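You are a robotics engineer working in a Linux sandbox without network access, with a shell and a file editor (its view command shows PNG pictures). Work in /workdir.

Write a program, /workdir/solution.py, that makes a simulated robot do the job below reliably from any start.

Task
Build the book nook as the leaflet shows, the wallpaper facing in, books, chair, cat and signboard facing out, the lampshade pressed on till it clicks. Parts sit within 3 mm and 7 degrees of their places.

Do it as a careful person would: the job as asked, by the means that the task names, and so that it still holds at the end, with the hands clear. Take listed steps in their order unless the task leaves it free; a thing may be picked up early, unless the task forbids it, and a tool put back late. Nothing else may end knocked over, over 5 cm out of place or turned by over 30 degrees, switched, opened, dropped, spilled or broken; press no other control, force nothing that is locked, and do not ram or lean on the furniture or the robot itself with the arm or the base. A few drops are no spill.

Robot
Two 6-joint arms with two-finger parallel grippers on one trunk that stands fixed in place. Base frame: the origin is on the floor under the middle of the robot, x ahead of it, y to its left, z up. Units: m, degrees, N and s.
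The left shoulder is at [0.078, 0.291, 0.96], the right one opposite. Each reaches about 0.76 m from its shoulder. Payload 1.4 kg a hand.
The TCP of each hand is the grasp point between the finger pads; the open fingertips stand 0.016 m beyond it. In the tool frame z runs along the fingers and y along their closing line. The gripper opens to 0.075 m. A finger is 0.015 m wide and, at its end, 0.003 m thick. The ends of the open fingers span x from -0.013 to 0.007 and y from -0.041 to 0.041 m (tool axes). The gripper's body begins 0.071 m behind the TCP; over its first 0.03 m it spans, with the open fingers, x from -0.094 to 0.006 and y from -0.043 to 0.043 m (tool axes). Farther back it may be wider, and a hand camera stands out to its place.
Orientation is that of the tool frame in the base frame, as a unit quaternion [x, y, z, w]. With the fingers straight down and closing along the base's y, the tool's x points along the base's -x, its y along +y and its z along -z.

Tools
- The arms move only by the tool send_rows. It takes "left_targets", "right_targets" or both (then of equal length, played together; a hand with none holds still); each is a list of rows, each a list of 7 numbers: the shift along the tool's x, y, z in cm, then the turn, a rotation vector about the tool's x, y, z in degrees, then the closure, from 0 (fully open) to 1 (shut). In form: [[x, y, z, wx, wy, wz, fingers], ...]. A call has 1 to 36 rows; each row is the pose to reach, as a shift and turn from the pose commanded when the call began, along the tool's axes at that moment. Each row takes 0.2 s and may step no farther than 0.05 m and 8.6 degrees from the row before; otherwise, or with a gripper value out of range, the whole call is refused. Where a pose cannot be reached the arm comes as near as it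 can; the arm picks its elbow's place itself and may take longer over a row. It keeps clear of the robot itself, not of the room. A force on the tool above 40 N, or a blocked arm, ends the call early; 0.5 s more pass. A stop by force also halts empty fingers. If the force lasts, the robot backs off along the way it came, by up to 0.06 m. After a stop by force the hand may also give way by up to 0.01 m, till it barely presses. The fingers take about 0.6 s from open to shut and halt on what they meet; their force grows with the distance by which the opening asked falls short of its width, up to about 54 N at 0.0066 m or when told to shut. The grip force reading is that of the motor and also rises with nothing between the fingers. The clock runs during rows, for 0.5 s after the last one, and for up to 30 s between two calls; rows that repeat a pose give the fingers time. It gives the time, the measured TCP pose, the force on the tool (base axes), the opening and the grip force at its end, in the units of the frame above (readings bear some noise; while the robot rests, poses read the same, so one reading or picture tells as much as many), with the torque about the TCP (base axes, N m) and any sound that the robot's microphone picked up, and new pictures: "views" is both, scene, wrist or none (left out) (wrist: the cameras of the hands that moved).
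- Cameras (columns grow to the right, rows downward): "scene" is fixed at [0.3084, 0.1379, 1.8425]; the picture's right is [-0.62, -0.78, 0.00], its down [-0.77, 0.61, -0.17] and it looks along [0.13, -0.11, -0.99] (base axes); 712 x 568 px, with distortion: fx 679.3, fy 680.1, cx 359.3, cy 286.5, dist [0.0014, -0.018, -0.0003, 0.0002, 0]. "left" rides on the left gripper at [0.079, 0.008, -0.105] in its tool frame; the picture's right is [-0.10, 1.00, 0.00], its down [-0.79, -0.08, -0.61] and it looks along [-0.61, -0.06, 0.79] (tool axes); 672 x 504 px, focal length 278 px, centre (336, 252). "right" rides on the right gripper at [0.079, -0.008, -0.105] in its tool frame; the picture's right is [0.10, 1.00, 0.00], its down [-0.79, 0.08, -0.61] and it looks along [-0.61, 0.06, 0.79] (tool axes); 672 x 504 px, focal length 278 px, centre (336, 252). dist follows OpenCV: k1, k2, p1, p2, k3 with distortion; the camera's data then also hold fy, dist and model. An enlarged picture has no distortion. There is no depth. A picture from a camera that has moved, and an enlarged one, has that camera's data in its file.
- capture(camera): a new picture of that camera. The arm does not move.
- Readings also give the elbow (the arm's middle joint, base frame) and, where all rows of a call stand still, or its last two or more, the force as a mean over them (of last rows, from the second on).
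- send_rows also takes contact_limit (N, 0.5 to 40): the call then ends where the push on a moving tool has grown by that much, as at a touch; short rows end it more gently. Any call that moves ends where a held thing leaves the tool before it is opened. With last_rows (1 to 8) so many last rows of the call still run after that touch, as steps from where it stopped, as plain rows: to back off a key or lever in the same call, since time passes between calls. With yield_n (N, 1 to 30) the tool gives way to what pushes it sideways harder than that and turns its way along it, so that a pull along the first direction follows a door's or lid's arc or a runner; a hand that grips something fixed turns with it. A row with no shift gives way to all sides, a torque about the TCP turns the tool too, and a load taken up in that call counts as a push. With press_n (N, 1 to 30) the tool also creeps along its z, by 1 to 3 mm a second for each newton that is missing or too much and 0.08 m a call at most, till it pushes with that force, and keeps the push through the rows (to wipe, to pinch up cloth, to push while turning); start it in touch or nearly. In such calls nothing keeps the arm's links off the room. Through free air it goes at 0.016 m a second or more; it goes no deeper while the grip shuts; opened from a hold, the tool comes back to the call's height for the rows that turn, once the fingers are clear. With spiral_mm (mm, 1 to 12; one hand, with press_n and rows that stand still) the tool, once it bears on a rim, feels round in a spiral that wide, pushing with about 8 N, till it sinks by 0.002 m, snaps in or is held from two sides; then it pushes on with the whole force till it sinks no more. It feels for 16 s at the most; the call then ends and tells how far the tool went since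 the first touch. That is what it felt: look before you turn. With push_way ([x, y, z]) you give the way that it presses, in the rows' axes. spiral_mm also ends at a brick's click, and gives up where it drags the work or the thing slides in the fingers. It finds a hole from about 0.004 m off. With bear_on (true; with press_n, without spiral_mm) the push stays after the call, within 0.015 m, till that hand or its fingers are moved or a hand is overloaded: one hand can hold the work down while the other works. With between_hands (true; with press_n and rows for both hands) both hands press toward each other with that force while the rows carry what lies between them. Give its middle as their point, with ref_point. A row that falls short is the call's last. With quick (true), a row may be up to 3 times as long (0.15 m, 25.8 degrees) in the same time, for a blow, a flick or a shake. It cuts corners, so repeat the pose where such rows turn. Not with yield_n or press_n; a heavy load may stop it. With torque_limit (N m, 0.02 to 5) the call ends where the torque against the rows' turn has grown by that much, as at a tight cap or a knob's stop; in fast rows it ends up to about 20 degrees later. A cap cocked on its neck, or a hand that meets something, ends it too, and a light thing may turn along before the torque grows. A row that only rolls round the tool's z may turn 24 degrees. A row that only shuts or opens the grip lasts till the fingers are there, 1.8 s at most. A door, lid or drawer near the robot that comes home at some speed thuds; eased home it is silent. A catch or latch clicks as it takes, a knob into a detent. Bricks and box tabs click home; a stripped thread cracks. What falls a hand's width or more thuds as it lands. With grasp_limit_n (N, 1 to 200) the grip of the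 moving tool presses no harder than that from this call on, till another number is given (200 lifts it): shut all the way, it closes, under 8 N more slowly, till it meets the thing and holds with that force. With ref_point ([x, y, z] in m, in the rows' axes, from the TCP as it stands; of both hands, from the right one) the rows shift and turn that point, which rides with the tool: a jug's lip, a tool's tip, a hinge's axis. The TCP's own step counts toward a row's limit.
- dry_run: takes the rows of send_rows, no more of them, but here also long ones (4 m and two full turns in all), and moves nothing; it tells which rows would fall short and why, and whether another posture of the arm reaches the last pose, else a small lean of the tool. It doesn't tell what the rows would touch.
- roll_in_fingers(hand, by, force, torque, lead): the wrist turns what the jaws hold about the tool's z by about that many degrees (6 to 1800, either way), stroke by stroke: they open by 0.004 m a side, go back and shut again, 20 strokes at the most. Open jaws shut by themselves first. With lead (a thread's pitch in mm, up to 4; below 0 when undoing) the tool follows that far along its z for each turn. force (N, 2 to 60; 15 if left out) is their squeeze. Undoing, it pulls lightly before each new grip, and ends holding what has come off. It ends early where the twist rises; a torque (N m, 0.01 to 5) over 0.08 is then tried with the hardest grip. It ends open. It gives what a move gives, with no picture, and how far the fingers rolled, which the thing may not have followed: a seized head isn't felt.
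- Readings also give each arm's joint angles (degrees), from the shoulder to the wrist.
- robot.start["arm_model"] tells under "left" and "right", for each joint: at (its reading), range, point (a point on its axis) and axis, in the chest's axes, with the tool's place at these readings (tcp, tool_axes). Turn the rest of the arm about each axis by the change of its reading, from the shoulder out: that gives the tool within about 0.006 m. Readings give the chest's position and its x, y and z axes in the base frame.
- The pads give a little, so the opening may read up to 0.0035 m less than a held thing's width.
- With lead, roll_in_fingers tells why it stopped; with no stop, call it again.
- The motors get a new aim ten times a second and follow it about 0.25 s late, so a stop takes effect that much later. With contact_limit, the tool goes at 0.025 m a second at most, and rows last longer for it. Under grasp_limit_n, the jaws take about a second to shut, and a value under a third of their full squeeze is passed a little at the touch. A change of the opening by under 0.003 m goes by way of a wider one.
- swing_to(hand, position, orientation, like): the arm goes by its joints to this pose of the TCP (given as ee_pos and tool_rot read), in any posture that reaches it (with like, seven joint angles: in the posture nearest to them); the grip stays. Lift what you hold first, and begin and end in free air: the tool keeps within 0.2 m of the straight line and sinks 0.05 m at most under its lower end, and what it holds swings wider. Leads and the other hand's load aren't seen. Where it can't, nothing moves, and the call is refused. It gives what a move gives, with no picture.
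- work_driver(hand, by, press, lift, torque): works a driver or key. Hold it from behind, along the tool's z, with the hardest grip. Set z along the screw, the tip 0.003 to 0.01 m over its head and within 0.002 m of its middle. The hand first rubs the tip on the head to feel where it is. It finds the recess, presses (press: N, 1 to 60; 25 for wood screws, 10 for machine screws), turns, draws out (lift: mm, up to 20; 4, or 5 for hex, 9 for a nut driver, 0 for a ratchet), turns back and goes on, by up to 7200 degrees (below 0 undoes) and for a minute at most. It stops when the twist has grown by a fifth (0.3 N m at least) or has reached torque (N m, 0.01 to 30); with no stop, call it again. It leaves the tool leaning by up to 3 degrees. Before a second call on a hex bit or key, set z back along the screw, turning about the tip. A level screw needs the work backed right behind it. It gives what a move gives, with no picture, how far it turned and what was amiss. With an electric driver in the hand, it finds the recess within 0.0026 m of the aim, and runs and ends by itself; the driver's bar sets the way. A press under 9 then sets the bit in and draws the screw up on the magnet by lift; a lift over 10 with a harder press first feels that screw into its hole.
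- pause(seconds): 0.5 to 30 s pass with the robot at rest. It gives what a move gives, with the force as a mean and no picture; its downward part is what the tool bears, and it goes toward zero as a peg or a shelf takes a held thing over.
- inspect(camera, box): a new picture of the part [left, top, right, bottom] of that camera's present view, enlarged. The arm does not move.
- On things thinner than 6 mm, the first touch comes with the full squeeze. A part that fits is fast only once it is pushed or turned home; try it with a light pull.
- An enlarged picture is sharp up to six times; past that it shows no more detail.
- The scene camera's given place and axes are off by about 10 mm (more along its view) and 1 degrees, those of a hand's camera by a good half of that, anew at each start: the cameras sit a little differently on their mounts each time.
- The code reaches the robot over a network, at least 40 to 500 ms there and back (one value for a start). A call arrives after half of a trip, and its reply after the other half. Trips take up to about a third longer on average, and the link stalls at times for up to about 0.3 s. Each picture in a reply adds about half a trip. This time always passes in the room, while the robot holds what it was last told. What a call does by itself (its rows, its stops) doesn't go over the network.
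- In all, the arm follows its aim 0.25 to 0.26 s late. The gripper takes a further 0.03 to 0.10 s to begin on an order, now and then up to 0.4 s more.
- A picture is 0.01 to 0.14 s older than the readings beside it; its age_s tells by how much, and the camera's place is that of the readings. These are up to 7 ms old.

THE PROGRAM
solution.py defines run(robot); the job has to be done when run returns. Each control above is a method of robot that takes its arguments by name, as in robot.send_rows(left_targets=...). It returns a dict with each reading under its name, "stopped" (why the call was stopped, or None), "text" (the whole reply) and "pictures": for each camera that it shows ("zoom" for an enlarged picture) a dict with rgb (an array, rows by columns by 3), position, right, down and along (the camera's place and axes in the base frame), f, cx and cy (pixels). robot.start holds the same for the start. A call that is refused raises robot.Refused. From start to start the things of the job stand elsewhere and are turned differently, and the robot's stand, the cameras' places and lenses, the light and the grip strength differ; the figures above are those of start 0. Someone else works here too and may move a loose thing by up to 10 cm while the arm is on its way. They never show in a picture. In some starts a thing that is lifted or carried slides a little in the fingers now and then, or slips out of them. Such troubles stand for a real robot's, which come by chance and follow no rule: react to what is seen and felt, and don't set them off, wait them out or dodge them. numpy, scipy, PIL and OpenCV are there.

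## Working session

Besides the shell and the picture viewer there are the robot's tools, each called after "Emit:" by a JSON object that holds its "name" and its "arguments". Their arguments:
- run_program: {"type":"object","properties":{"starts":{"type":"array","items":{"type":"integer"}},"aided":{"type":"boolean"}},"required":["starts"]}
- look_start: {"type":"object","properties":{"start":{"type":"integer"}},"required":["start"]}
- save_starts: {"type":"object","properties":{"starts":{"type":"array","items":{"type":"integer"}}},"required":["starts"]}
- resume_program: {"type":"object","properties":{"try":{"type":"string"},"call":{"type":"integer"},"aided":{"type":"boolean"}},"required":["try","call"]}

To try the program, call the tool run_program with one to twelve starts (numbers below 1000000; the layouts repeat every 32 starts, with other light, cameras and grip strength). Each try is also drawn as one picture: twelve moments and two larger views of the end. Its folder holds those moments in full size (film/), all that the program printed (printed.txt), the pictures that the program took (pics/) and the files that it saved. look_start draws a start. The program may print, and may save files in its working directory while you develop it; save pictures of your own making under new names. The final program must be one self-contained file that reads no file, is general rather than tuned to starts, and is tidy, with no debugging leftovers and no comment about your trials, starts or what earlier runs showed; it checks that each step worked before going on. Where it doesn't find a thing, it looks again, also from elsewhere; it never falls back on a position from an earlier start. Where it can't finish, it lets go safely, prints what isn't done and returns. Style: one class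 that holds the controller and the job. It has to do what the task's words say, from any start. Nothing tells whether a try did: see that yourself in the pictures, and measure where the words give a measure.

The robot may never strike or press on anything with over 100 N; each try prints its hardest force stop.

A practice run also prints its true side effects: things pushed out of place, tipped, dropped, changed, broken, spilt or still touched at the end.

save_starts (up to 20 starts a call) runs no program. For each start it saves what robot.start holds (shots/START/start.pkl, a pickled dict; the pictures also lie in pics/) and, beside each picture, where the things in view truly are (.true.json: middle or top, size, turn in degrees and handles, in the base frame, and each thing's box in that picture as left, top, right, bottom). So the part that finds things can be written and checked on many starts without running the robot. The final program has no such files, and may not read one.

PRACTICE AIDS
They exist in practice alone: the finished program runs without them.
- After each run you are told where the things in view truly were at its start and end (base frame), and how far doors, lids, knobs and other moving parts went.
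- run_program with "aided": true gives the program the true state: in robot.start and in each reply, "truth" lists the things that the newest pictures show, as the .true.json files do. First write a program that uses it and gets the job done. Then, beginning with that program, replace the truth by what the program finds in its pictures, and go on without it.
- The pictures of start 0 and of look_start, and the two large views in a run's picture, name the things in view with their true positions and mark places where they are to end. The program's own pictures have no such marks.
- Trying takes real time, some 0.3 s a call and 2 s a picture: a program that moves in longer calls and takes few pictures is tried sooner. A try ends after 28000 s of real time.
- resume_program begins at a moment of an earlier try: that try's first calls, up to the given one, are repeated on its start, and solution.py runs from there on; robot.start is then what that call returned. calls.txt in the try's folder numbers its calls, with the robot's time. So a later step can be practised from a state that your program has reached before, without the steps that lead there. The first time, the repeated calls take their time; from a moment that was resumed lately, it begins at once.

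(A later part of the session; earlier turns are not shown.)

View /workdir/tmp/a27.png

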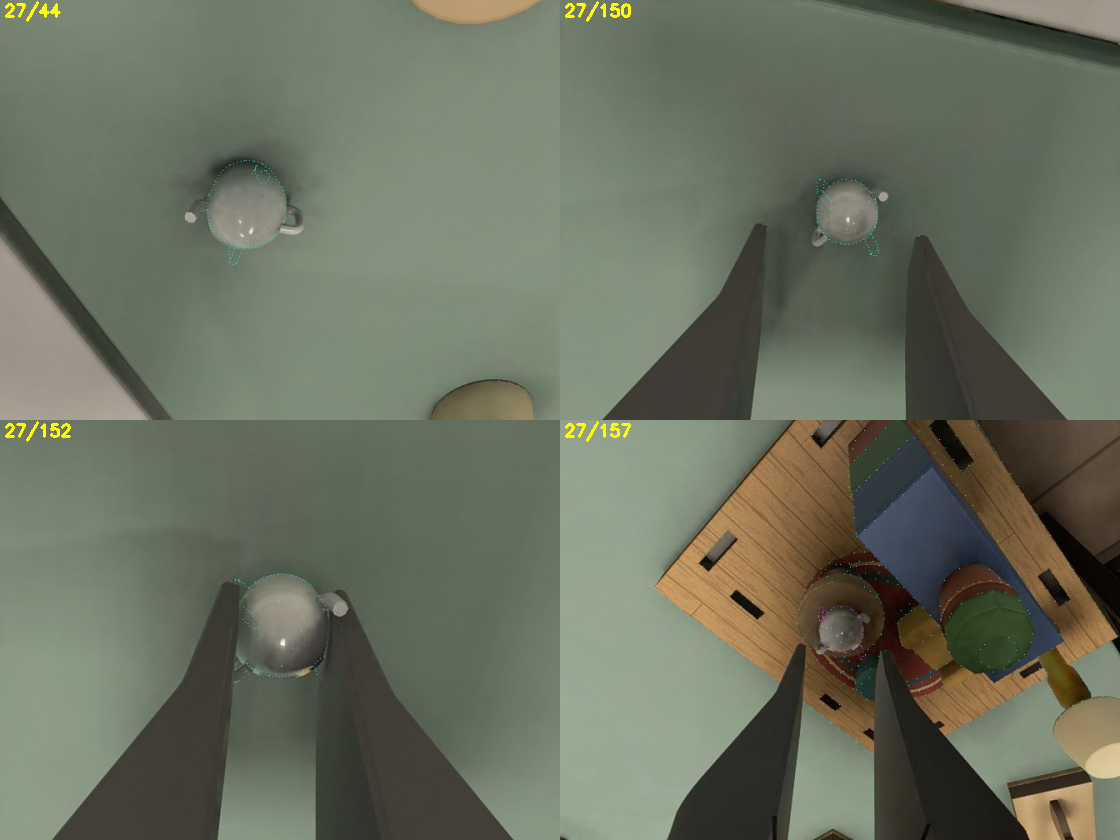

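View /workdir/tmp/a29.png

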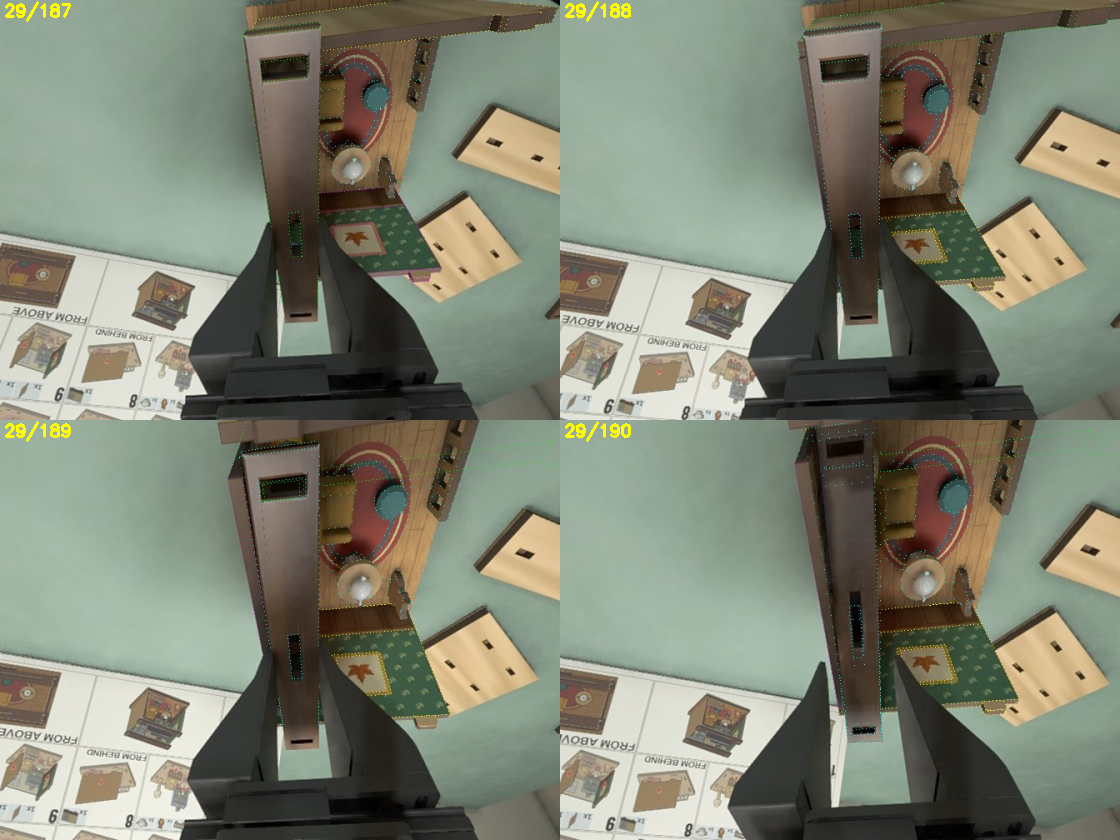

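```bash
cd /workdir && grep -n "p18[5-9]\|p19[0-1]\|onto_tabs\|push\|press" runs/038_start29/log.txt | tail -60 | cut -c1-220; echo; grep -n "p4[3-5]\|p4 \|teapot" runs/038_start27/log.txt | head -60 | cut -c1-200
```

```text
694:      fit p185 l back beam 0.95 n274 d [ 0.02  0.35 -0.36 -0.   -0.01  0.05] sd [0.5 0.8 0.5 0.2 0.1 0.1] 0.0s
695:      fit p186 l back beam 0.97 n252 d [-0.04 -0.24 -0.09 -0.43 -0.04  0.18] sd [0.6 1.1 0.6 0.9 1.1 0.9] 0.1s
697:      fit p187 l floor 0.88 n348 d [-0.4 -0.2 -0.9 -0.1  0.1 -0. ] sd [1.9 1.9 1.3 0.3 0.2 0.3] 0.1s
698:      fit p187 l window wall 0.00 n0 d [0. 0. 0. 0. 0. 0.] sd [0.3 0.3 0.6 0.2 0.2 0.2] 0.0s
699:      fit p187 l window wall 0.00 n0 d [0. 0. 0. 0. 0. 0.] sd [0.6 0.6 0.6 2.5 0.3 0.5] 0.0s
700:      fit p187 l picture wall 0.89 n209 d [-0.  -0.1  0.8 -0.  -0.2  0. ] sd [0.3 0.3 0.5 0.2 0.2 0.2] 0.0s
701:      fit p187 l clock wall 0.98 n132 d [ 0.2  0.1  0.8 -0.1  0.1  0.1] sd [0.42 0.26 0.39 0.15 0.18 0.13] 0.0s
702:      fit p187 l back beam 0.90 n208 d [ 0.   0.   0.1 -0.2 -1.2  0. ] sd [0.3 0.2 0.4 0.8 0.3 0.1] 0.0s
704:    look p187 back beam before [-0.4  1.6 25.7 -0.1 -1.9  0. ] after [-0.   1.9 25.7 -0.7 -3.7  0. ] 
705:      fit p188 l floor 0.89 n360 d [-0.  -0.8 -0.7 -0.2 -0.  -0. ] sd [0.8 0.6 0.4 0.1 0.1 0.2] 0.1s
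706:      fit p188 l window wall 1.00 n38 d [-0.07  0.04 -0.02 -0.05  0.02  0.07] sd [0.31 0.26 0.36 0.16 0.16 0.18] 0.0s
707:      fit p188 l picture wall 0.90 n177 d [-0.06  0.12 -0.03  0.06 -0.05  0.02] sd [0.24 0.24 0.32 0.13 0.12 0.15] 0.0s
708:      fit p188 l clock wall 0.99 n126 d [ 0.11  0.03  0.4  -0.03  0.01 -0.04] sd [0.31 0.2  0.29 0.1  0.15 0.1 ] 0.0s
709:      fit p188 l back beam 0.82 n211 d [-0.03 -0.19 -0.24 -0.36 -0.2  -0.01] sd [0.4 0.2 0.5 1.3 0.3 0.1] 0.0s
710:      fit p188 l back beam 0.82 n212 d [-0.  -0.2 -0.5 -0.7 -0.4  0. ] sd [1.4 0.6 2.7 2.4 6.  3.6] 0.1s
711:      fit p188 l back beam 0.83 n211 d [-0.  -0.2 -0.8 -0.6 -0.5  0. ] sd [1.4 0.6 6.1 2.4 6.  3.6] 0.1s
712:    look p188 back beam before [-2.5 -0.6 17.3 -0.8 -4.5  0. ] after [-2.6 -0.2 17.6 -1.1 -4.7  0.1] 
713:      fit p189 l floor 0.90 n324 d [-0.8 -0.4 -0.7 -0.1  0.   0.1] sd [1.2 1.1 0.7 0.2 0.2 0.3] 0.1s
714:      fit p189 l window wall 1.00 n58 d [-0.02 -0.01 -0.04 -0.27 -0.03  0.25] sd [0.6 0.5 0.5 2.5 0.2 0.5] 0.0s
715:      fit p189 l picture wall 0.93 n176 d [ 0.2  0.7  0.2 -5.4 -0.3  0.4] sd [0.6 0.5 0.4 2.5 0.2 0.5] 0.1s
716:      fit p189 l clock wall 0.20 n193 d [ 0.4 -0.7 -0.1  2.3 -0.1  0.1] sd [0.5 0.5 0.4 2.5 0.2 0.5] 0.1s
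717:      fit p189 l clock wall 0.26 n186 d [ 0.1 -0.4  0.1 -0.8  0.1 -0.4] sd [0.7 0.7 0.5 3.5 0.3 0.7] 0.1s
718:      fit p189 l back beam 0.79 n213 d [0.1 0.2 0.1 0.6 0.4 0.4] sd [0.4 0.2 0.4 0.9 0.3 0.1] 0.0s
719:      fit p189 l back beam 0.83 n200 d [0.2 0.3 1.4 1.4 1.9 0.5] sd [1.3 0.6 2.7 2.2 6.  3.6] 0.1s
720:      fit p189 l back beam 0.83 n200 d [0.2 0.3 1.5 1.8 1.9 0.5] sd [1.3 0.6 6.1 2.2 6.  3.6] 0.1s
721:    look p189 back beam before [-7.6 -1.1 -0.4 -0.2  2.   0.1] after [-0.9 -0.5  0.2  0.4  2.4  0.2] 
723:      fit p190 l floor 0.76 n483 d [-0.05 -0.12  0.09  0.04  0.04 -0.09] sd [0.7 0.8 0.5 0.1 0.1 0.2] 0.1s
724:      fit p190 l floor 0.78 n482 d [ 0.   -0.07  0.16  0.03  0.01 -0.19] sd [4.1 4.1 0.5 0.1 0.1 2. ] 0.2s
725:      fit p190 l window wall 0.99 n68 d [-0.37  0.06  0.23  0.01 -0.05  0.02] sd [0.5 0.5 0.4 0.3 0.2 0.2] 0.0s
726:      fit p190 l picture wall 0.28 n231 d [-0.5  -0.37 -0.25  0.06  0.03  0.21] sd [0.3  0.33 0.33 0.22 0.15 0.25] 0.0s
727:      fit p190 l picture wall 0.91 n243 d [ 0.1 -0.2  0.1  5.2 -0.  -0. ] sd [0.6 0.6 0.4 2.5 0.2 0.6] 0.0s
728:      fit p190 l clock wall 0.20 n155 d [ 0.3 -0.4  0.1  2.6 -0.1 -0.2] sd [0.5 0.5 0.4 2.5 0.2 0.5] 0.0s
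729:      fit p190 l clock wall 0.21 n157 d [ 0.2 -0.6  0.1  2.6 -0.1 -0.2] sd [0.7 0.7 0.4 3.5 0.3 0.7] 0.0s
730:      fit p190 l back beam 0.48 n289 d [ 0.05 -0.05  0.06  0.04  0.04 -0.22] sd [0.5 0.5 0.3 0.5 0.5 0.9] 0.1s
731:      fit p190 l back beam 0.78 n248 d [-0.1  1.2 -7.   5.3 11.  -0.4] sd [3.  3.  3.  5.  5.  5.1] 0.1s
732:      fit p191 r floor 0.31 n207 d [-3.5  4.6  0.3  0.2  0.4 -0.1] sd [2.1 2.  1.6 0.2 0.3 0.3] 0.1s
733:      fit p191 r floor 0.39 n231 d [-5.4  5.6  2.6 -0.2  0.4 -0. ] sd [4.5 4.5 1.6 0.2 0.3 2. ] 0.1s
734:      fit p191 r window wall 0.92 n190 d [-0.4 -0.5  1.   0.1  0.1  0. ] sd [2.1 2.1 1.5 0.3 0.4 0.3] 0.0s
735:      fit p191 r picture wall 0.81 n143 d [-0.2  -0.33 -0.3   0.12  0.16  0.01] sd [0.5 0.5 0.5 0.2 0.2 0.3] 0.0s
736:      fit p191 r clock wall 0.95 n146 d [ 0.7 -0.8  0.5 -4.5 -0.4  0. ] sd [0.6 0.6 0.4 2.5 0.2 0.5] 0.0s
737:      fit p191 r floor 0.60 n380 d [ 0.14 -0.02 -0.07 -0.01 -0.03 -0.04] sd [0.26 0.31 0.26 0.11 0.1  0.13] 0.1s
738:      fit p191 r floor 0.60 n385 d [ 0.16 -0.01 -0.06 -0.   -0.03 -0.11] sd [4.  4.  0.3 0.1 0.1 2. ] 0.1s
739:      fit p191 r back beam 0.32 n408 d [ 0.7  0.7 -0.   0.  -0.5  0.8] sd [0.5 0.5 0.3 0.5 0.5 0.9] 0.1s
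740:      fit p191 r back beam 0.24 n301 d [ 0.  -0.7 -4.2 -7.1  0.2  0.6] sd [3.  3.  3.  5.  5.  5.1] 0.1s
741:!! TROUBLE the back beam is not in its seat t1150 c490 p191
742:    APPROVE p191 back beam False [-4.6 -0.1  0.  -0.   0.   0. ]

17:      fit p4 s leaflet 0.97 n443 d [-7.3 11.6  2.2  0.2  0.4 -0.6] sd [11.4 11.8  1.1  0.1  0.1  2.7] 0.1s
18:      fit p4 s leaflet 0.97 n443 d [-57.3  11.6   2.2   0.2   0.4  -0.6] sd [11.2 11.8  1.2  0.1  0.1  2.7] 0.1s
19:      fit p4 s leaflet 0.97 n442 d [42.7 11.6  2.2  0.2  0.4 -0.6] sd [11.6 11.8  1.1  0.1  0.1  2.7] 0.1s
20:      fit p4 s leaflet 0.61 n459 d [-19.1  11.4   0.1  -0.   -0.   -1.1] sd [11.  11.8  1.2  0.1  0.1  2.7] 0.1s
21:      fit p4 s leaflet 0.65 n422 d [ 4.1 14.8 -0.1 -0.   0.  -1.1] sd [11.8 11.8  1.   0.1  0.1  2.7] 0.1s
22:      fit p4 s leaflet 0.64 n448 d [ 2.2 12.2 -3.8 -0.1  0.1 -1.9] sd [10.9 11.8  1.3  0.1  0.1  2.7] 0.1s
23:      fit p4 s leaflet 0.59 n402 d [-27.1  16.3  -0.1  -0.   -0.   -1.1] sd [12.  11.8  1.   0.1  0.1  2.7] 0.1s
25:      fit p4 s leaflet 0.98 n443 d [ 1.1 -1.2  2.2  0.2  0.4  0. ] sd [11.4 11.8  1.1  0.1  0.1  2.7] 0.1s
69:      fit p20 s teapot 0.86 n68 d [ 0.4 -0.1 -0.4 -0.   0.  37.3] sd [ 2.7  2.5  0.9  0.1  0.1 12.2] 0.0s
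70:      fit p20 s teapot 0.88 n68 d [ 0.3 -0.3 -0.4 -0.   0.   7.5] sd [ 2.7  2.6  0.9  0.1  0.1 12.2] 0.0s
71:      fit p20 s teapot 0.90 n68 d [  0.1  -0.4  -0.4   0.    0.  -22.5] sd [ 2.6  2.7  0.9  0.1  0.1 12.2] 0.0s
72:      fit p20 s teapot 0.57 n75 d [-0.  -0.5 -0.2  0.   0.  -3.5] sd [ 2.5  2.7  0.9  0.1  0.1 12.2] 0.0s
73:      fit p20 s teapot 0.62 n75 d [-0.2 -0.4 -0.3  0.   0.  19.9] sd [ 2.6  2.7  0.9  0.1  0.1 12.2] 0.0s
74:      fit p20 s teapot 0.63 n71 d [-0.4 -0.3 -0.3  0.  -0.   3.2] sd [ 2.7  2.6  0.9  0.1  0.1 12.2] 0.0s
75:      fit p20 s teapot 0.66 n71 d [ -0.4   0.   -0.3   0.   -0.  -18.8] sd [ 2.7  2.5  0.9  0.1  0.1 12.2] 0.0s
76:      fit p20 s teapot 0.80 n76 d [-0.4  0.2 -0.3  0.  -0.  11.8] sd [ 2.7  2.6  0.9  0.1  0.1 12.2] 0.0s
77:      fit p20 s teapot 0.79 n76 d [ -0.2   0.3  -0.3   0.   -0.  -17.5] sd [ 2.6  2.7  0.9  0.1  0.1 12.2] 0.0s
78:      fit p20 s teapot 0.57 n72 d [-0.   0.5 -0.3 -0.  -0.  -6.8] sd [ 2.5  2.7  0.9  0.1  0.1 12.2] 0.0s
79:      fit p20 s teapot 0.56 n72 d [ 0.3   0.41 -0.21 -0.01 -0.   -0.49] sd [ 2.6  2.7  0.9  0.1  0.1 12.2] 0.0s
80:      fit p20 s teapot 0.64 n69 d [ 0.5  0.2 -0.2 -0.   0.  -8.5] sd [ 2.7  2.6  0.9  0.1  0.1 12.2] 0.0s
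81:    recognise teapot 1.5 [ 440.2 -299.   740.  -125.7]
82:      fit p20 s teapot 0.88 n68 d [-0.11  0.08 -0.36  0.    0.02  0.03] sd [ 2.7  2.6  0.9  0.1  0.1 12.2] 0.0s
132:      fit p43 r red shelf 0.95 n380 d [ 1.4 -0.6 -0.8  0.1  0.  -0. ] sd [3.5 4.9 1.6 0.3 0.3 6.9] 0.1s
134:      fit p43 r red shelf 0.95 n380 d [ 0.4 -0.9 -0.8  0.1  0.   0. ] sd [3.5 4.9 1.6 0.3 0.3 6.9] 0.1s
135:    books p43 0.025 1
136:> examine teapot t136 c65 cpu22
137:      fit p44 r teapot 0.54 n137 d [ 5.9  1.2 -0.2 -0.1  0.2 -5.4] sd [ 2.6  3.3  1.5  0.3  0.3 12.2] 0.1s
138:      fit p44 r teapot 0.56 n136 d [  5.2  -3.9   0.1  -0.    0.1 -21.5] sd [ 2.6  3.3  1.5  0.3  0.2 12.2] 0.0s
139:      fit p44 r teapot 0.37 n136 d [ 4.8 -3.6 -2.2 -0.3  0.1 -8.3] sd [ 2.9  3.   1.4  0.3  0.2 12.2] 0.1s
140:      fit p44 r teapot 0.39 n131 d [  3.4  -5.3  -3.5  -0.3   0.5 -18.7] sd [ 3.3  2.6  1.4  0.3  0.3 12.2] 0.1s
141:      fit p44 r teapot 0.53 n140 d [-0.4 -6.2 -4.1 -0.   0.7 23.1] sd [ 3.3  2.6  1.4  0.2  0.3 12.2] 0.1s
142:      fit p44 r teapot 0.41 n132 d [-3.5 -5.  -2.3  0.1  0.3 -9.6] sd [ 3.   2.9  1.4  0.2  0.3 12.2] 0.1s
143:      fit p44 r teapot 0.55 n140 d [ -5.6  -2.6  -3.8   0.6   0.3 -15.8] sd [ 2.6  3.3  1.4  0.3  0.3 12.2] 0.1s
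144:      fit p44 r teapot 0.36 n133 d [-6.1  0.4 -2.4  0.4 -0.1  6. ] sd [ 2.6  3.3  1.4  0.3  0.2 12.2] 0.1s
145:      fit p44 r teapot 0.52 n126 d [-5.2  3.3 -4.2  0.6 -0.5 -2.6] sd [ 2.9  3.   1.4  0.3  0.2 12.2] 0.0s
146:      fit p44 r teapot 0.59 n117 d [ -3.2   5.4  -4.6   0.3  -0.8 -17.4] sd [ 3.3  2.6  1.4  0.3  0.3 12.2] 0.0s
147:      fit p44 r teapot 0.62 n117 d [  0.    6.2  -4.5   0.   -0.8 -26.2] sd [ 3.3  2.6  1.4  0.2  0.3 12.2] 0.0s
148:      fit p44 r teapot 0.48 n128 d [ 6.4  2.3  0.7  0.   0.1 -7.8] sd [ 3.   2.9  1.4  0.2  0.3 12.2] 0.0s
149:    recognise teapot 1.07 [ 440.7 -317.   740.   147.1]
150:      fit p44 r teapot 0.62 n116 d [-2.9 -0.5 -4.   0.3 -0.5 -6.2] sd [ 3.3  2.5  1.4  0.3  0.3 12.2] 0.0s
152:      fit p45 l front beam 0.91 n234 d [-2.5  2.1 -1.8  0.3  0.1 -0.3] sd [2.  1.9 1.7 0.4 0.3 0.3] 0.0s
499:> take right teapot lean 0 head 315 skew 0 [ 443.  -316.1  739.9  140.9] t690 c356 cpu86
500:      fit p150 r teapot 0.59 n101 d [ 2.8 -0.1 -1.6  0.1 -0.4  0.6] sd [2.4 2.3 1.3 0.3 0.3 0.7] 0.0s
501:      fit p150 r teapot 0.57 n101 d [ 2.6  0.  -1.3  0.1 -0.3  1.2] sd [5.5 5.5 1.3 0.3 0.3 4.1] 0.0s
502:      fit p151 r teapot 0.55 n127 d [-0.8 -0.4  1.6 -0.1  0.2  0.3] sd [0.7 0.8 0.9 0.2 0.2 0.5] 0.0s
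503:      fit p152 r teapot 0.51 n113 d [-0.2 -0.1  0.8 -0.7 -0.5  1.3] sd [0.8 0.8 0.8 1.  1.  1. ] 0.0s
504:      fit p152 r teapot 0.62 n100 d [ 1.5 -1.4 -3.   1.7  1.5  4.6] sd [1.2 1.2 2.7 4.6 4.6 3.7] 0.0s
505:      fit p152 r teapot 0.56 n108 d [ 1.8 -1.7 -3.5 -1.5  1.5 -3.4] sd [1.2 1.2 6.1 4.6 4.6 3.7] 0.0s
506:> mount teapot gap 14.9 in hand [ -0.6  -0.2 -19.7   1.2   2.3  49.5] t704 c363 cpu86
509:      fit p153 r teapot 0.58 n54 d [-0.3  0.3  0.9  0.1 -0.1 -0.5] sd [0.7 0.6 1.3 0.7 0.6 0.5] 0.0s
510:      fit p153 r teapot 0.61 n52 d [-0.3  0.   1.2 -5.7 -1.3 -4.5] sd [1.1 1.2 2.9 4.8 4.2 3.6] 0.0s
511:      fit p153 r teapot 0.61 n52 d [-0.3  0.   1.2 -5.7 -1.3 -4.5] sd [1.1 1.2 6.2 4.8 4.2 3.6] 0.0s
512:    look p153 teapot before [ 0.9  0.1 22.3 -3.  -2.3  0.3] after [-0.7  1.  20.8 -2.6 -2.3  0.4] UNSEEN
513:    WATCH p153 teapot before [-0.7  1.  20.8 -2.6 -2.3  0.4] after [-0.7  1.  20.8 -2.6 -2.3  0.4]
516:      fit p154 r teapot 0.56 n56 d [-0.1  0.2  0.6 -0.   0.1 -0.2] sd [0.7 0.6 1.3 0.7 0.6 0.6] 0.0s
517:      fit p154 r teapot 0.59 n52 d [-0.3  0.3  1.  -0.2 -0.4 -1. ] sd [1.1 1.2 2.9 4.8 4.2 3.6] 0.0s
518:      fit p154 r teapot 0.56 n52 d [-0.   0.   0.9 -4.9 -2.2 -6.5] sd [1.1 1.2 6.2 4.8 4.2 3.6] 0.0s
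519:    look p154 teapot before [ 0.5  1.   9.5 -1.  -1.5  0.3] after [ 1.   1.   9.9 -1.1 -1.5  0.2] UNSEEN
523:      fit p155 r teapot 0.42 n57 d [ 0.13  0.03  0.26  0.03  0.03 -0.16] sd [0.7 0.6 1.3 0.7 0.6 0.6] 0.0s
524:      fit p155 r teapot 0.36 n58 d [ 0.1  0.1  0.6 -0.5 -1.5 -0.4] sd [1.1 1.2 2.9 4.8 4.2 3.6] 0.0s
```

```bash
cd /workdir && grep -n -i -A22 "teapot" src/kit.py | head -120; cat tmp/p.py; cat tmp/t10.py; cat tmp/st.py; cat exp/dbg.py
```

```text
108:def teapot_shape():
109-    china = (185, 186, 175)
110-    belly = lathe([(6.65, 0), (8.27, 5), (8.12, 9.3), (7.48, 10.8), (4.8, 13.5), (0.1, 17)], china)
111-    return Shape([belly] + tube([(-7, 4.6), (-11.2, 5), (-11.2, 11.2), (-6, 11.75)], 0.8, china)
112-                 + tube([(7, 6.6), (10.4, 7.9), (12.05, 12.2)], 1.2, china))
113-
114-
115-def wall_shape(width, tabs, paper, frame, inner, top_tabs=(-45, 45)):
116-    areas = [(rectangle(0, 17, width + 2, 36), (65, 45, 25)), frame, inner]
117-    solids = [plate(rectangle(0, 60, width, 120), plywood(paper, *areas))]
118-    solids += [tab(x, 20) for x in (-tabs, tabs)] + [tab(x, 14, 120, 8) for x in top_tabs]
119-    return Shape(solids, marks([[(-width / 2, 35), (width / 2, 35)], frame[0], inner[0]], 1, -PLY / 2, -1))
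120-
121-
122-def sign_shape():
123-    ink, lines = (38, 32, 42), [rounded(96 - 2 * inset, inset, 26 - inset, 4.2 - inset / 2) for inset in (1.45, 2.5)]
124-    face = plate(rounded(96, 0, 26, 4.2), plywood(ink, (lines[0], (130, 110, 70)), (lines[1], ink)))
125-    return Shape([face, tab(0, 30)], marks(lines, 1, -PLY / 2, -1))
126-
127-
128-def railing_shape():
129-    paint = plywood((125, 102, 65))
130-    bars = [(0, 2.6, 56, 5.2), (0, 23.6, 56, 5)] + [(x, 13.15, 5, 15.9) for x in (-13, 0, 13)]
--
241:    teapot = grips((0, 0, 9), 16.9, [heading for heading in AROUND if not 50 < heading % 180 < 130])
242:    teapot += grips((0, 0, 9), 16.9, (30, 210), (30, 45)) + grips((0, 0, 9), 16.9, (150, 330), (-30, -45))
243-    return [
244-        Kind("leaflet", leaflet_shape()),
245-        Kind("wall rack", board(160, 120, BIRCH)),
246-        Kind("small rack", board(260, 50, BIRCH)),
247-        Kind("floor", floor_shape(), peg_grips()),
248-        Kind("red shelf", shelf_shape((130, 52, 45), (-18, 18)), shelf, (-38, 43, 0, 0)),
249-        Kind("green shelf", shelf_shape((52, 92, 56), (-18, 18)), shelf, (-38, 43, SHELF, 0), ["red shelf"]),
250-        Kind("blue shelf", shelf_shape((48, 66, 102), (0,)), shelf, (-38, 43, 2 * SHELF, 0), ["green shelf"]),
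251-        Kind("pot plant", plant_shape(), grips((0, 0, 13), 17), (-38, 43, 3 * SHELF, 0), ["blue shelf"], 0),
252-        Kind("lamp stand", lamp, grips((0, 0, 40), 11.9), (56, 42, 0, 0), symmetry=0),
253-        Kind("lampshade", shade, grips((0, 0, 6), 27), (56, 42, 62, 0), ["lamp stand"], 0),
254-        Kind("armchair", chair_shape(), chair, (20, 14, 0, 0)),
255-        Kind("footstool", stool, grips((0, 0, 11), 21), (20, -28, 0, 0), symmetry=0),
256-        Kind("table leg", leg, grips((0, 0, 19), 13), (-28, -8, 0, 0), symmetry=0),
257-        Kind("table disc", disc, grips((0, 0, 7), 34), (-28, -8, 24, 0), ["table leg"], 0),
258:        Kind("teapot", teapot_shape(), teapot, (-28, -8, 32.6, 0), ["table disc"]),
259-        Kind("railing", railing_shape(), grips((0, 0, 18), PLY, ALONG), (38, -60, 0, 0), depth=TAB),
260-        Kind("cat", cat_shape(), grips((0, 0, 24), PLY, ALONG), (-50, -46, 0, 0), depth=TAB),
261-        Kind("window wall", window, wall, (0, 60, 0, 0), depth=TAB),
262-        Kind("picture wall", picture, wall, (-75, 0, 0, 90), depth=TAB),
263-        Kind("clock wall", clock, wall + grips((0, 0, 107), PLY, ALONG, skews[1:], extra=2 * DETOUR), (75, 0, 0, -90), depth=TAB),
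264-        Kind("back beam", *beam, (0, 45, 120, 0), side_walls, 2, 8),
265-        Kind("front beam", *beam, (0, -45, 120, 0), side_walls, 2, 8),
266-        Kind("signboard", sign_shape(), grips((0, 0, 16), PLY, ALONG), (0, -45, 128.8, 0), ["front beam"], depth=TAB),
267-    ]
268-
269-
270-RACKED = {"clock wall": ("wall rack", 0, -42), "picture wall": ("wall rack", 0, 0), "window wall": ("wall rack", 0, 42),
271-          "signboard": ("small rack", -70, 0), "railing": ("small rack", 35.5, 0), "cat": ("small rack", 107.5, 0)}
272-BACKDROP = Body(Shape([box((-200, 1400), (-1000, 1200), (600, 660), MAT, False)]), np.eye(4))
273-ROBOT_STAND = Body(Shape([box((-100, 175), (-430, 430), (700, 850), UNKNOWN, False)]
274-                         + [lathe([(102, 850), (102, 1250)], UNKNOWN, (60, y), 12, False) for y in (-300, 300)]), np.eye(4))
# montage of overlay pictures: python3 tmp/p.py RUN 33/168 36/48 ...
import sys,cv2,numpy as np
run=sys.argv[1]; ims=[]
for a in sys.argv[2:]:
    s,n=a.split('/'); im=cv2.resize(cv2.imread(f'/workdir/runs/{run}_start{s}/p{int(n):03d}.jpg'),(560,420),interpolation=cv2.INTER_AREA); cv2.putText(im,a,(4,16),0,.55,(0,255,255),2); ims.append(im)
c=3 if len(ims)>4 or len(ims)==3 else 2
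while len(ims)%c: ims.append(0*ims[0])
cv2.imwrite('/workdir/tmp/a.png',np.vstack([np.hstack(ims[i:i+c]) for i in range(0,len(ims),c)]))
__name__='x'; exec(open('/workdir/tmp/w1.py').read()); exec(open('/workdir/tmp/st.py').read())
d='/workdir/runs/037_start14'; F={(f['n'],f['name']):f for f in rd(d+'/fits.pkl')}
for n,dz in ((104,0),(104,-2)):
    job=state('037',14,'last.pkl'); p=job.things['armchair']; arm=job.arms[1]; f=F[n,'armchair']; arm.gap=f['hand'][1]; arm.load=p
    rel=inv(F[103,'armchair']['cam'])@F[103,'armchair']['pose']
    want=inv(f['cam'])@f['pose']@shift(0,.0019,.0032)
    loc=inv(arm.pose)@arm.camera@want@from_vector(np.array([-.3,1.4,-5.1-dz*2,0,0,0])*MM)
    p.put(arm,loc,spread(.9,.6,.9,.9)); v=View(pic(d,n),arm.camera,f['balance'])
    print(job.see_held(arm,v,p),to_vector(inv(want)@inv(arm.camera)@p.pose)*SC)
exec(open('/workdir/tmp/new.py').read())
class FR(Fake):
    Refused=KeyError
def state(run,st,name):
    job=BookNook(FR(32)); S=pickle.load(open(f'/workdir/runs/{run}_start{st}/{name}','rb'))
    job.belief.blocks,job.belief.mean,job.belief.covariance=S['b']; par=dict(job.things,**{a.side:a for a in job.arms})
    for n,(p,l,s) in S['things'].items(): t=job.things[n]; t.parent=par.get(p); t.local=l; t.seated=s
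    for a,d in zip(job.arms,S['arms']): vars(a).update(d); a.load=job.things.get(a.load)
    job.scene.lens.given,job.scene.balance=S['scene']; vars(job).update(S['extra']); return job
def xyz(T): return np.r_[T[:3,3]*1e3,yaw_of(T)/RAD]
def plan(job,path='/workdir/tmp/a.png'):
    im=np.full((900,1500,3),255,np.uint8); px=lambda p:np.int32(np.c_[(0.8-p[:,1])*1000,(0.95-p[:,0])*1000])
    cv2.polylines(im,[px(job.mat)],True,(0,160,0))
    for t in job.things.values():
        if t.known:
            o=px(footprint(t.body)); cv2.polylines(im,[o],True,(0,0,0) if not t.seated else (200,0,0))
            if t.kind.symmetry==1: cv2.line(im,*map(tuple,px(apply(t.pose,[(0,0,0),(0,t.shape.low[1]-.008,0)])).tolist()),(255,0,255))
            if not t.seated and not t.parent: cv2.putText(im,t.name,tuple(int(v) for v in o.mean(0)),0,.4,(0,0,200))
    for a in job.arms: cv2.circle(im,tuple(int(v) for v in px(a.base[None])[0]),680,(200,200,200))
    im=im[100:720,100:1300]; cv2.imwrite(path,im); return im
def table(job,p,costs):
    k=p.kind; n=len(LEANS)
    with np.printoptions(precision=1,linewidth=200):
        for a in (0,1):
            for g in range(0,len(k.holds),n):
                if np.isfinite(costs[a,g:g+n]).any(): print('   ','LR'[a],k.grips[g].point[0],k.grips[g].heading,k.grips[g].skew,costs[a,g:g+n])

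import time, pickle, sys; SENDS=open('sends.pkl','wb')
LOG=open('log.txt','w'); FITS=open('fits.pkl','wb')
SC=np.array([1e3,1e3,1e3,1/RAD,1/RAD,1/RAD]); J=[None]
def log(*a):
    LOG.write(' '.join(np.array2string(x,precision=1 if np.abs(x).max()>.5 else 2,suppress_small=True,max_line_width=200) if isinstance(x,np.ndarray) else f'{x:.3g}' if isinstance(x,float) else str(x) for x in a)+'\n'); LOG.flush()
NPIC=[0]; NCALL=[0]
CLOCK=[0]; LAST=[None]
def clock(job=None): return round(CLOCK[0])
class Counted:
    def __init__(s,r): s.r=r; s.start=r.start; s.Refused=r.Refused
    def __getattr__(s,n):
        def f(**k):
            NCALL[0]+=1; r=getattr(s.r,n)(**k); s.last=r
            if 'clock' in r and n!='inspect': CLOCK[0]=r['clock']; LAST[0]=r
            extra=[l for l in r.get('text','').split('\n') if not l.startswith(('left_','right_','left joints','right joints','chest','clock','stops so far','picture','zoom','Picture'))and l.strip()]
            if n!='inspect' and (extra or r.get('stopped')): log('      call',NCALL[0],r.get('stopped'),str(extra)[:300])
            return r
        return f
def patch(name):
    def deco(f):
        old=getattr(BookNook,name); setattr(BookNook,name,lambda *a,**k:f(old,*a,**k))
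    return deco
@patch('__init__')
def _(old,self,robot): J[0]=self; old(self,Counted(robot))
@patch('picture')
def _(old,self,eye,*a,**k):
    v=old(self,eye,*a,**k); NPIC[0]+=1; v.n=NPIC[0]; v.call=NCALL[0]; v.drawn={}; return v
def draw(view,name,f):
    if f.count>12:
        view.drawn[name]=visible_edges(view,[Body(b.shape,f.motion@b.pose) for b in f.bodies],f.others,900)[1]
    im=(255*(view.rgb[:,:,::-1]/255)**0.75).astype(np.uint8)
    for i,px in enumerate(view.drawn.values()):
        for u in np.round(px).astype(int): im[u[1],u[0]]=[(255,255,0),(255,0,255),(0,255,255),(0,255,0)][i%4]
    cv2.imwrite(f'p{view.n:03d}.jpg',im,[1,88])
@patch('fit')
def _(old,self,eye,view,thing,*a,**k):
    t=time.process_time(); f=old(self,eye,view,thing,*a,**k)
    log(f'      fit p{view.n} {eye.side[0]} {thing.name} {f.support:.2f} n{f.count} d',f.vector*SC,'sd',np.sqrt(np.diag(f.covariance))*SC,f'{time.process_time()-t:.1f}s')
    if thing.name not in view.drawn: draw(view,thing.name,f)
    return f
@patch('accept')
def _(old,self,eye,view,thing,f,*a):
    draw(view,thing.name,f); lo=thing.loosen; thing.loosen=lambda m:(np.any(m) and log('      SLID',thing.name),lo(m))
    old(self,eye,view,thing,f,*a); del thing.loosen
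    pickle.dump(dict(n=view.n,call=view.call,name=thing.name,eye=getattr(eye,'side','scene'),cam=eye.camera,pose=thing.pose,held=isinstance(thing.parent,Arm),support=f.support,balance=view.balance,
       hand=(eye.pose,eye.gap) if isinstance(eye,Arm) else None,others=[(b.name,b.pose) for b in f.others if b.name]),FITS); FITS.flush()
def told(name,show):
    @patch(name)
    def _(old,self,*a,**k):
        log(f'{"  "*DEPTH[0]}> {name}',*show(*a),f't{clock()} c{NCALL[0]} cpu{time.process_time():.0f}'); DEPTH[0]+=1
        try: return old(self,*a,**k)
        finally: DEPTH[0]-=1
DEPTH=[0]
def xyz(T): return np.r_[T[:3,3]*1e3,yaw_of(T)/RAD]
for n_,s_ in dict(survey=lambda:(),review=lambda:(),calibrate=lambda a:(a.side,),examine=lambda p:(p.name,),explore=lambda m,v:([t.name for t in m],),
    take=lambda a,t,k:(a.side,t.name,'lean',LEANS[k%len(LEANS)],'head',t.kind.grips[k].heading,'skew',t.kind.grips[k].skew,xyz(t.pose)),
    mount=lambda a,p:(p.name,'gap',a.gap*1e3,'in hand',to_vector(inv(turn(1,math.pi))@p.relative)*SC),set_down=lambda a,s,c:(xyz(s[0]),len(s)),slide=lambda b,h,g:(b.name,xyz(b.pose),xyz(g)),let_go=lambda a,p:(),right=lambda w:(w.leaning*1e3,)).items(): told(n_,s_)
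@patch('recognise')
def _(old,self,eye,view,thing,*a,**k):
    r=old(self,eye,view,thing,*a,**k); log('    recognise',thing.name,float(r[0]),xyz(r[1])); return r
def miss(job,part):
    M=inv(job.seat(part))@part.pose; M=M@min(part.kind.turns,key=lambda T:abs(yaw_of(M@T))); return to_vector(M)*SC
@patch('look')
def _(old,self,arm,part):
    before=miss(self,part); r=old(self,arm,part); log('    look',f'p{NPIC[0]}',part.name,'before',before,'after',miss(self,part),'' if r else 'UNSEEN'); return r
@patch('watch')
def _(old,self,part):
    before=miss(self,part); old(self,part); log('    WATCH',f'p{NPIC[0]}',part.name,'before',before,'after',miss(self,part))
_books=books_in_front
def books_in_front(view,shelf):
    side = np.sign(apply(inv(shelf), view.eye)[1])
    points = np.stack(np.meshgrid(np.linspace(-22, 22, 60), side * 9.95, np.linspace(10, 22, 7)), -1)[0] * MM
    level = logs(view.sample(view.project(apply(shelf, points))))
    log('    books p%d'%view.n,float(np.median(np.abs(level[3:] - level[:-3]).mean((0, 2)))),side); return _books(view,shelf)
def save(job,name):
    S=dict(b=(job.belief.blocks,job.belief.mean,job.belief.covariance),n=NPIC[0],calls=NCALL[0],
      things={n:(getattr(t.parent,'name',getattr(t.parent,'side',None)),t.local,t.seated) for n,t in job.things.items()},
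      arms=[dict({k:v for k,v in vars(a).items() if k not in('robot','belief','reply','lens','load')},load=a.load.name if a.load else None) for a in job.arms],
      scene=(job.scene.lens.given,job.scene.balance),extra={k:v for k,v in vars(job).items() if k not in('robot','belief','arms','scene','things','floor','parts','rack','shade','setbacks','lost','ghosts')},
      layout=dict(mat=job.mat,poses={t.name:t.pose for t in job.things.values() if t.known}))
    pickle.dump(S,open(name,'wb'))
def load(job,name):
    S=pickle.load(open(name,'rb')); job.belief.blocks,job.belief.mean,job.belief.covariance=S['b']; NPIC[0]=S['n']; NCALL[0]=S['calls']; par=dict(job.things,**{a.side:a for a in job.arms})
    for n,(p,l,s) in S['things'].items(): t=job.things[n]; t.parent=par.get(p); t.local=l; t.seated=s
    for a,d in zip(job.arms,S['arms']): vars(a).update(d); a.load=job.things.get(a.load)
    job.scene.lens.given,job.scene.balance=S['scene']; vars(job).update(S['extra'])
@patch('step')
def _(old,self):
    save(self,f's{NCALL[0]:04d}.pkl'); return old(self)
def calib(job):
    for arm in job.arms:
        b=job.belief[arm.side+' joints']; log(arm.side,'offsets',b[:6]/RAD,'sag',b[6:9]*100,'backlash',b[9:12]/RAD,'eye',job.belief[arm.side+' eye']*SC,'lag',arm.lag/RAD,'fric',arm.friction/RAD)
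@patch('send')
def _(old,job,self,aims,*a,**k):
    q0,a0,lag,fr=self.angles,self.solve(self.aim)[0],self.lag,self.friction
    try: old(job,self,aims,*a,**k)
    finally:
        pickle.dump(dict(side=self.side,call=NCALL[0],q0=q0,a0=a0,aims=self.solve(np.array(aims))[0],q=self.angles,lag=lag,fr=fr,load=getattr(self.load,'name',None),by=sys._getframe(3).f_code.co_name,F=LAST[0][self.side+'_force'],coarse=self.own_angles(LAST[0][self.side+'_joint angles']),gap=self.gap),SENDS); SENDS.flush()
_tr=Trouble.__init__
def _t(self,text,lost=None): log('!! TROUBLE',text,f't{clock()} c{NCALL[0]} p{NPIC[0]}'); _tr(self,text,lost)
Trouble.__init__=_t
@patch('get_to_know')
def _(old,self):
    old(self); log('get_to_know ok'); calib(self); save(self,'end.pkl')
@patch('approve')
def _(old,self,arm,part):
    try: old(self,arm,part)
    finally:
        if part.known: log('    APPROVE',f'p{NPIC[0]}',part.name,part.seated,miss(self,part))
_print=print
def print(*a):
    import traceback
    if isinstance(a[-1],Exception) and not isinstance(a[-1],Trouble): log('Traceback',traceback.format_exc()[-900:]); log('END exc')
    _print(*a)
_run=run
def run(robot):
    import traceback
    try: _run(robot)
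    except Exception: log('Traceback',traceback.format_exc()[-700:]); print(traceback.format_exc()[-80:])
    job=J[0]; save(job,'last.pkl'); log('END',f't{clock()} c{NCALL[0]} p{NPIC[0]} cpu{time.process_time():.0f} rss{__import__("resource").getrusage(0).ru_maxrss//1024}',[p.name for p in job.parts if not p.seated]); print('seated',sum(p.seated for p in job.parts))
```

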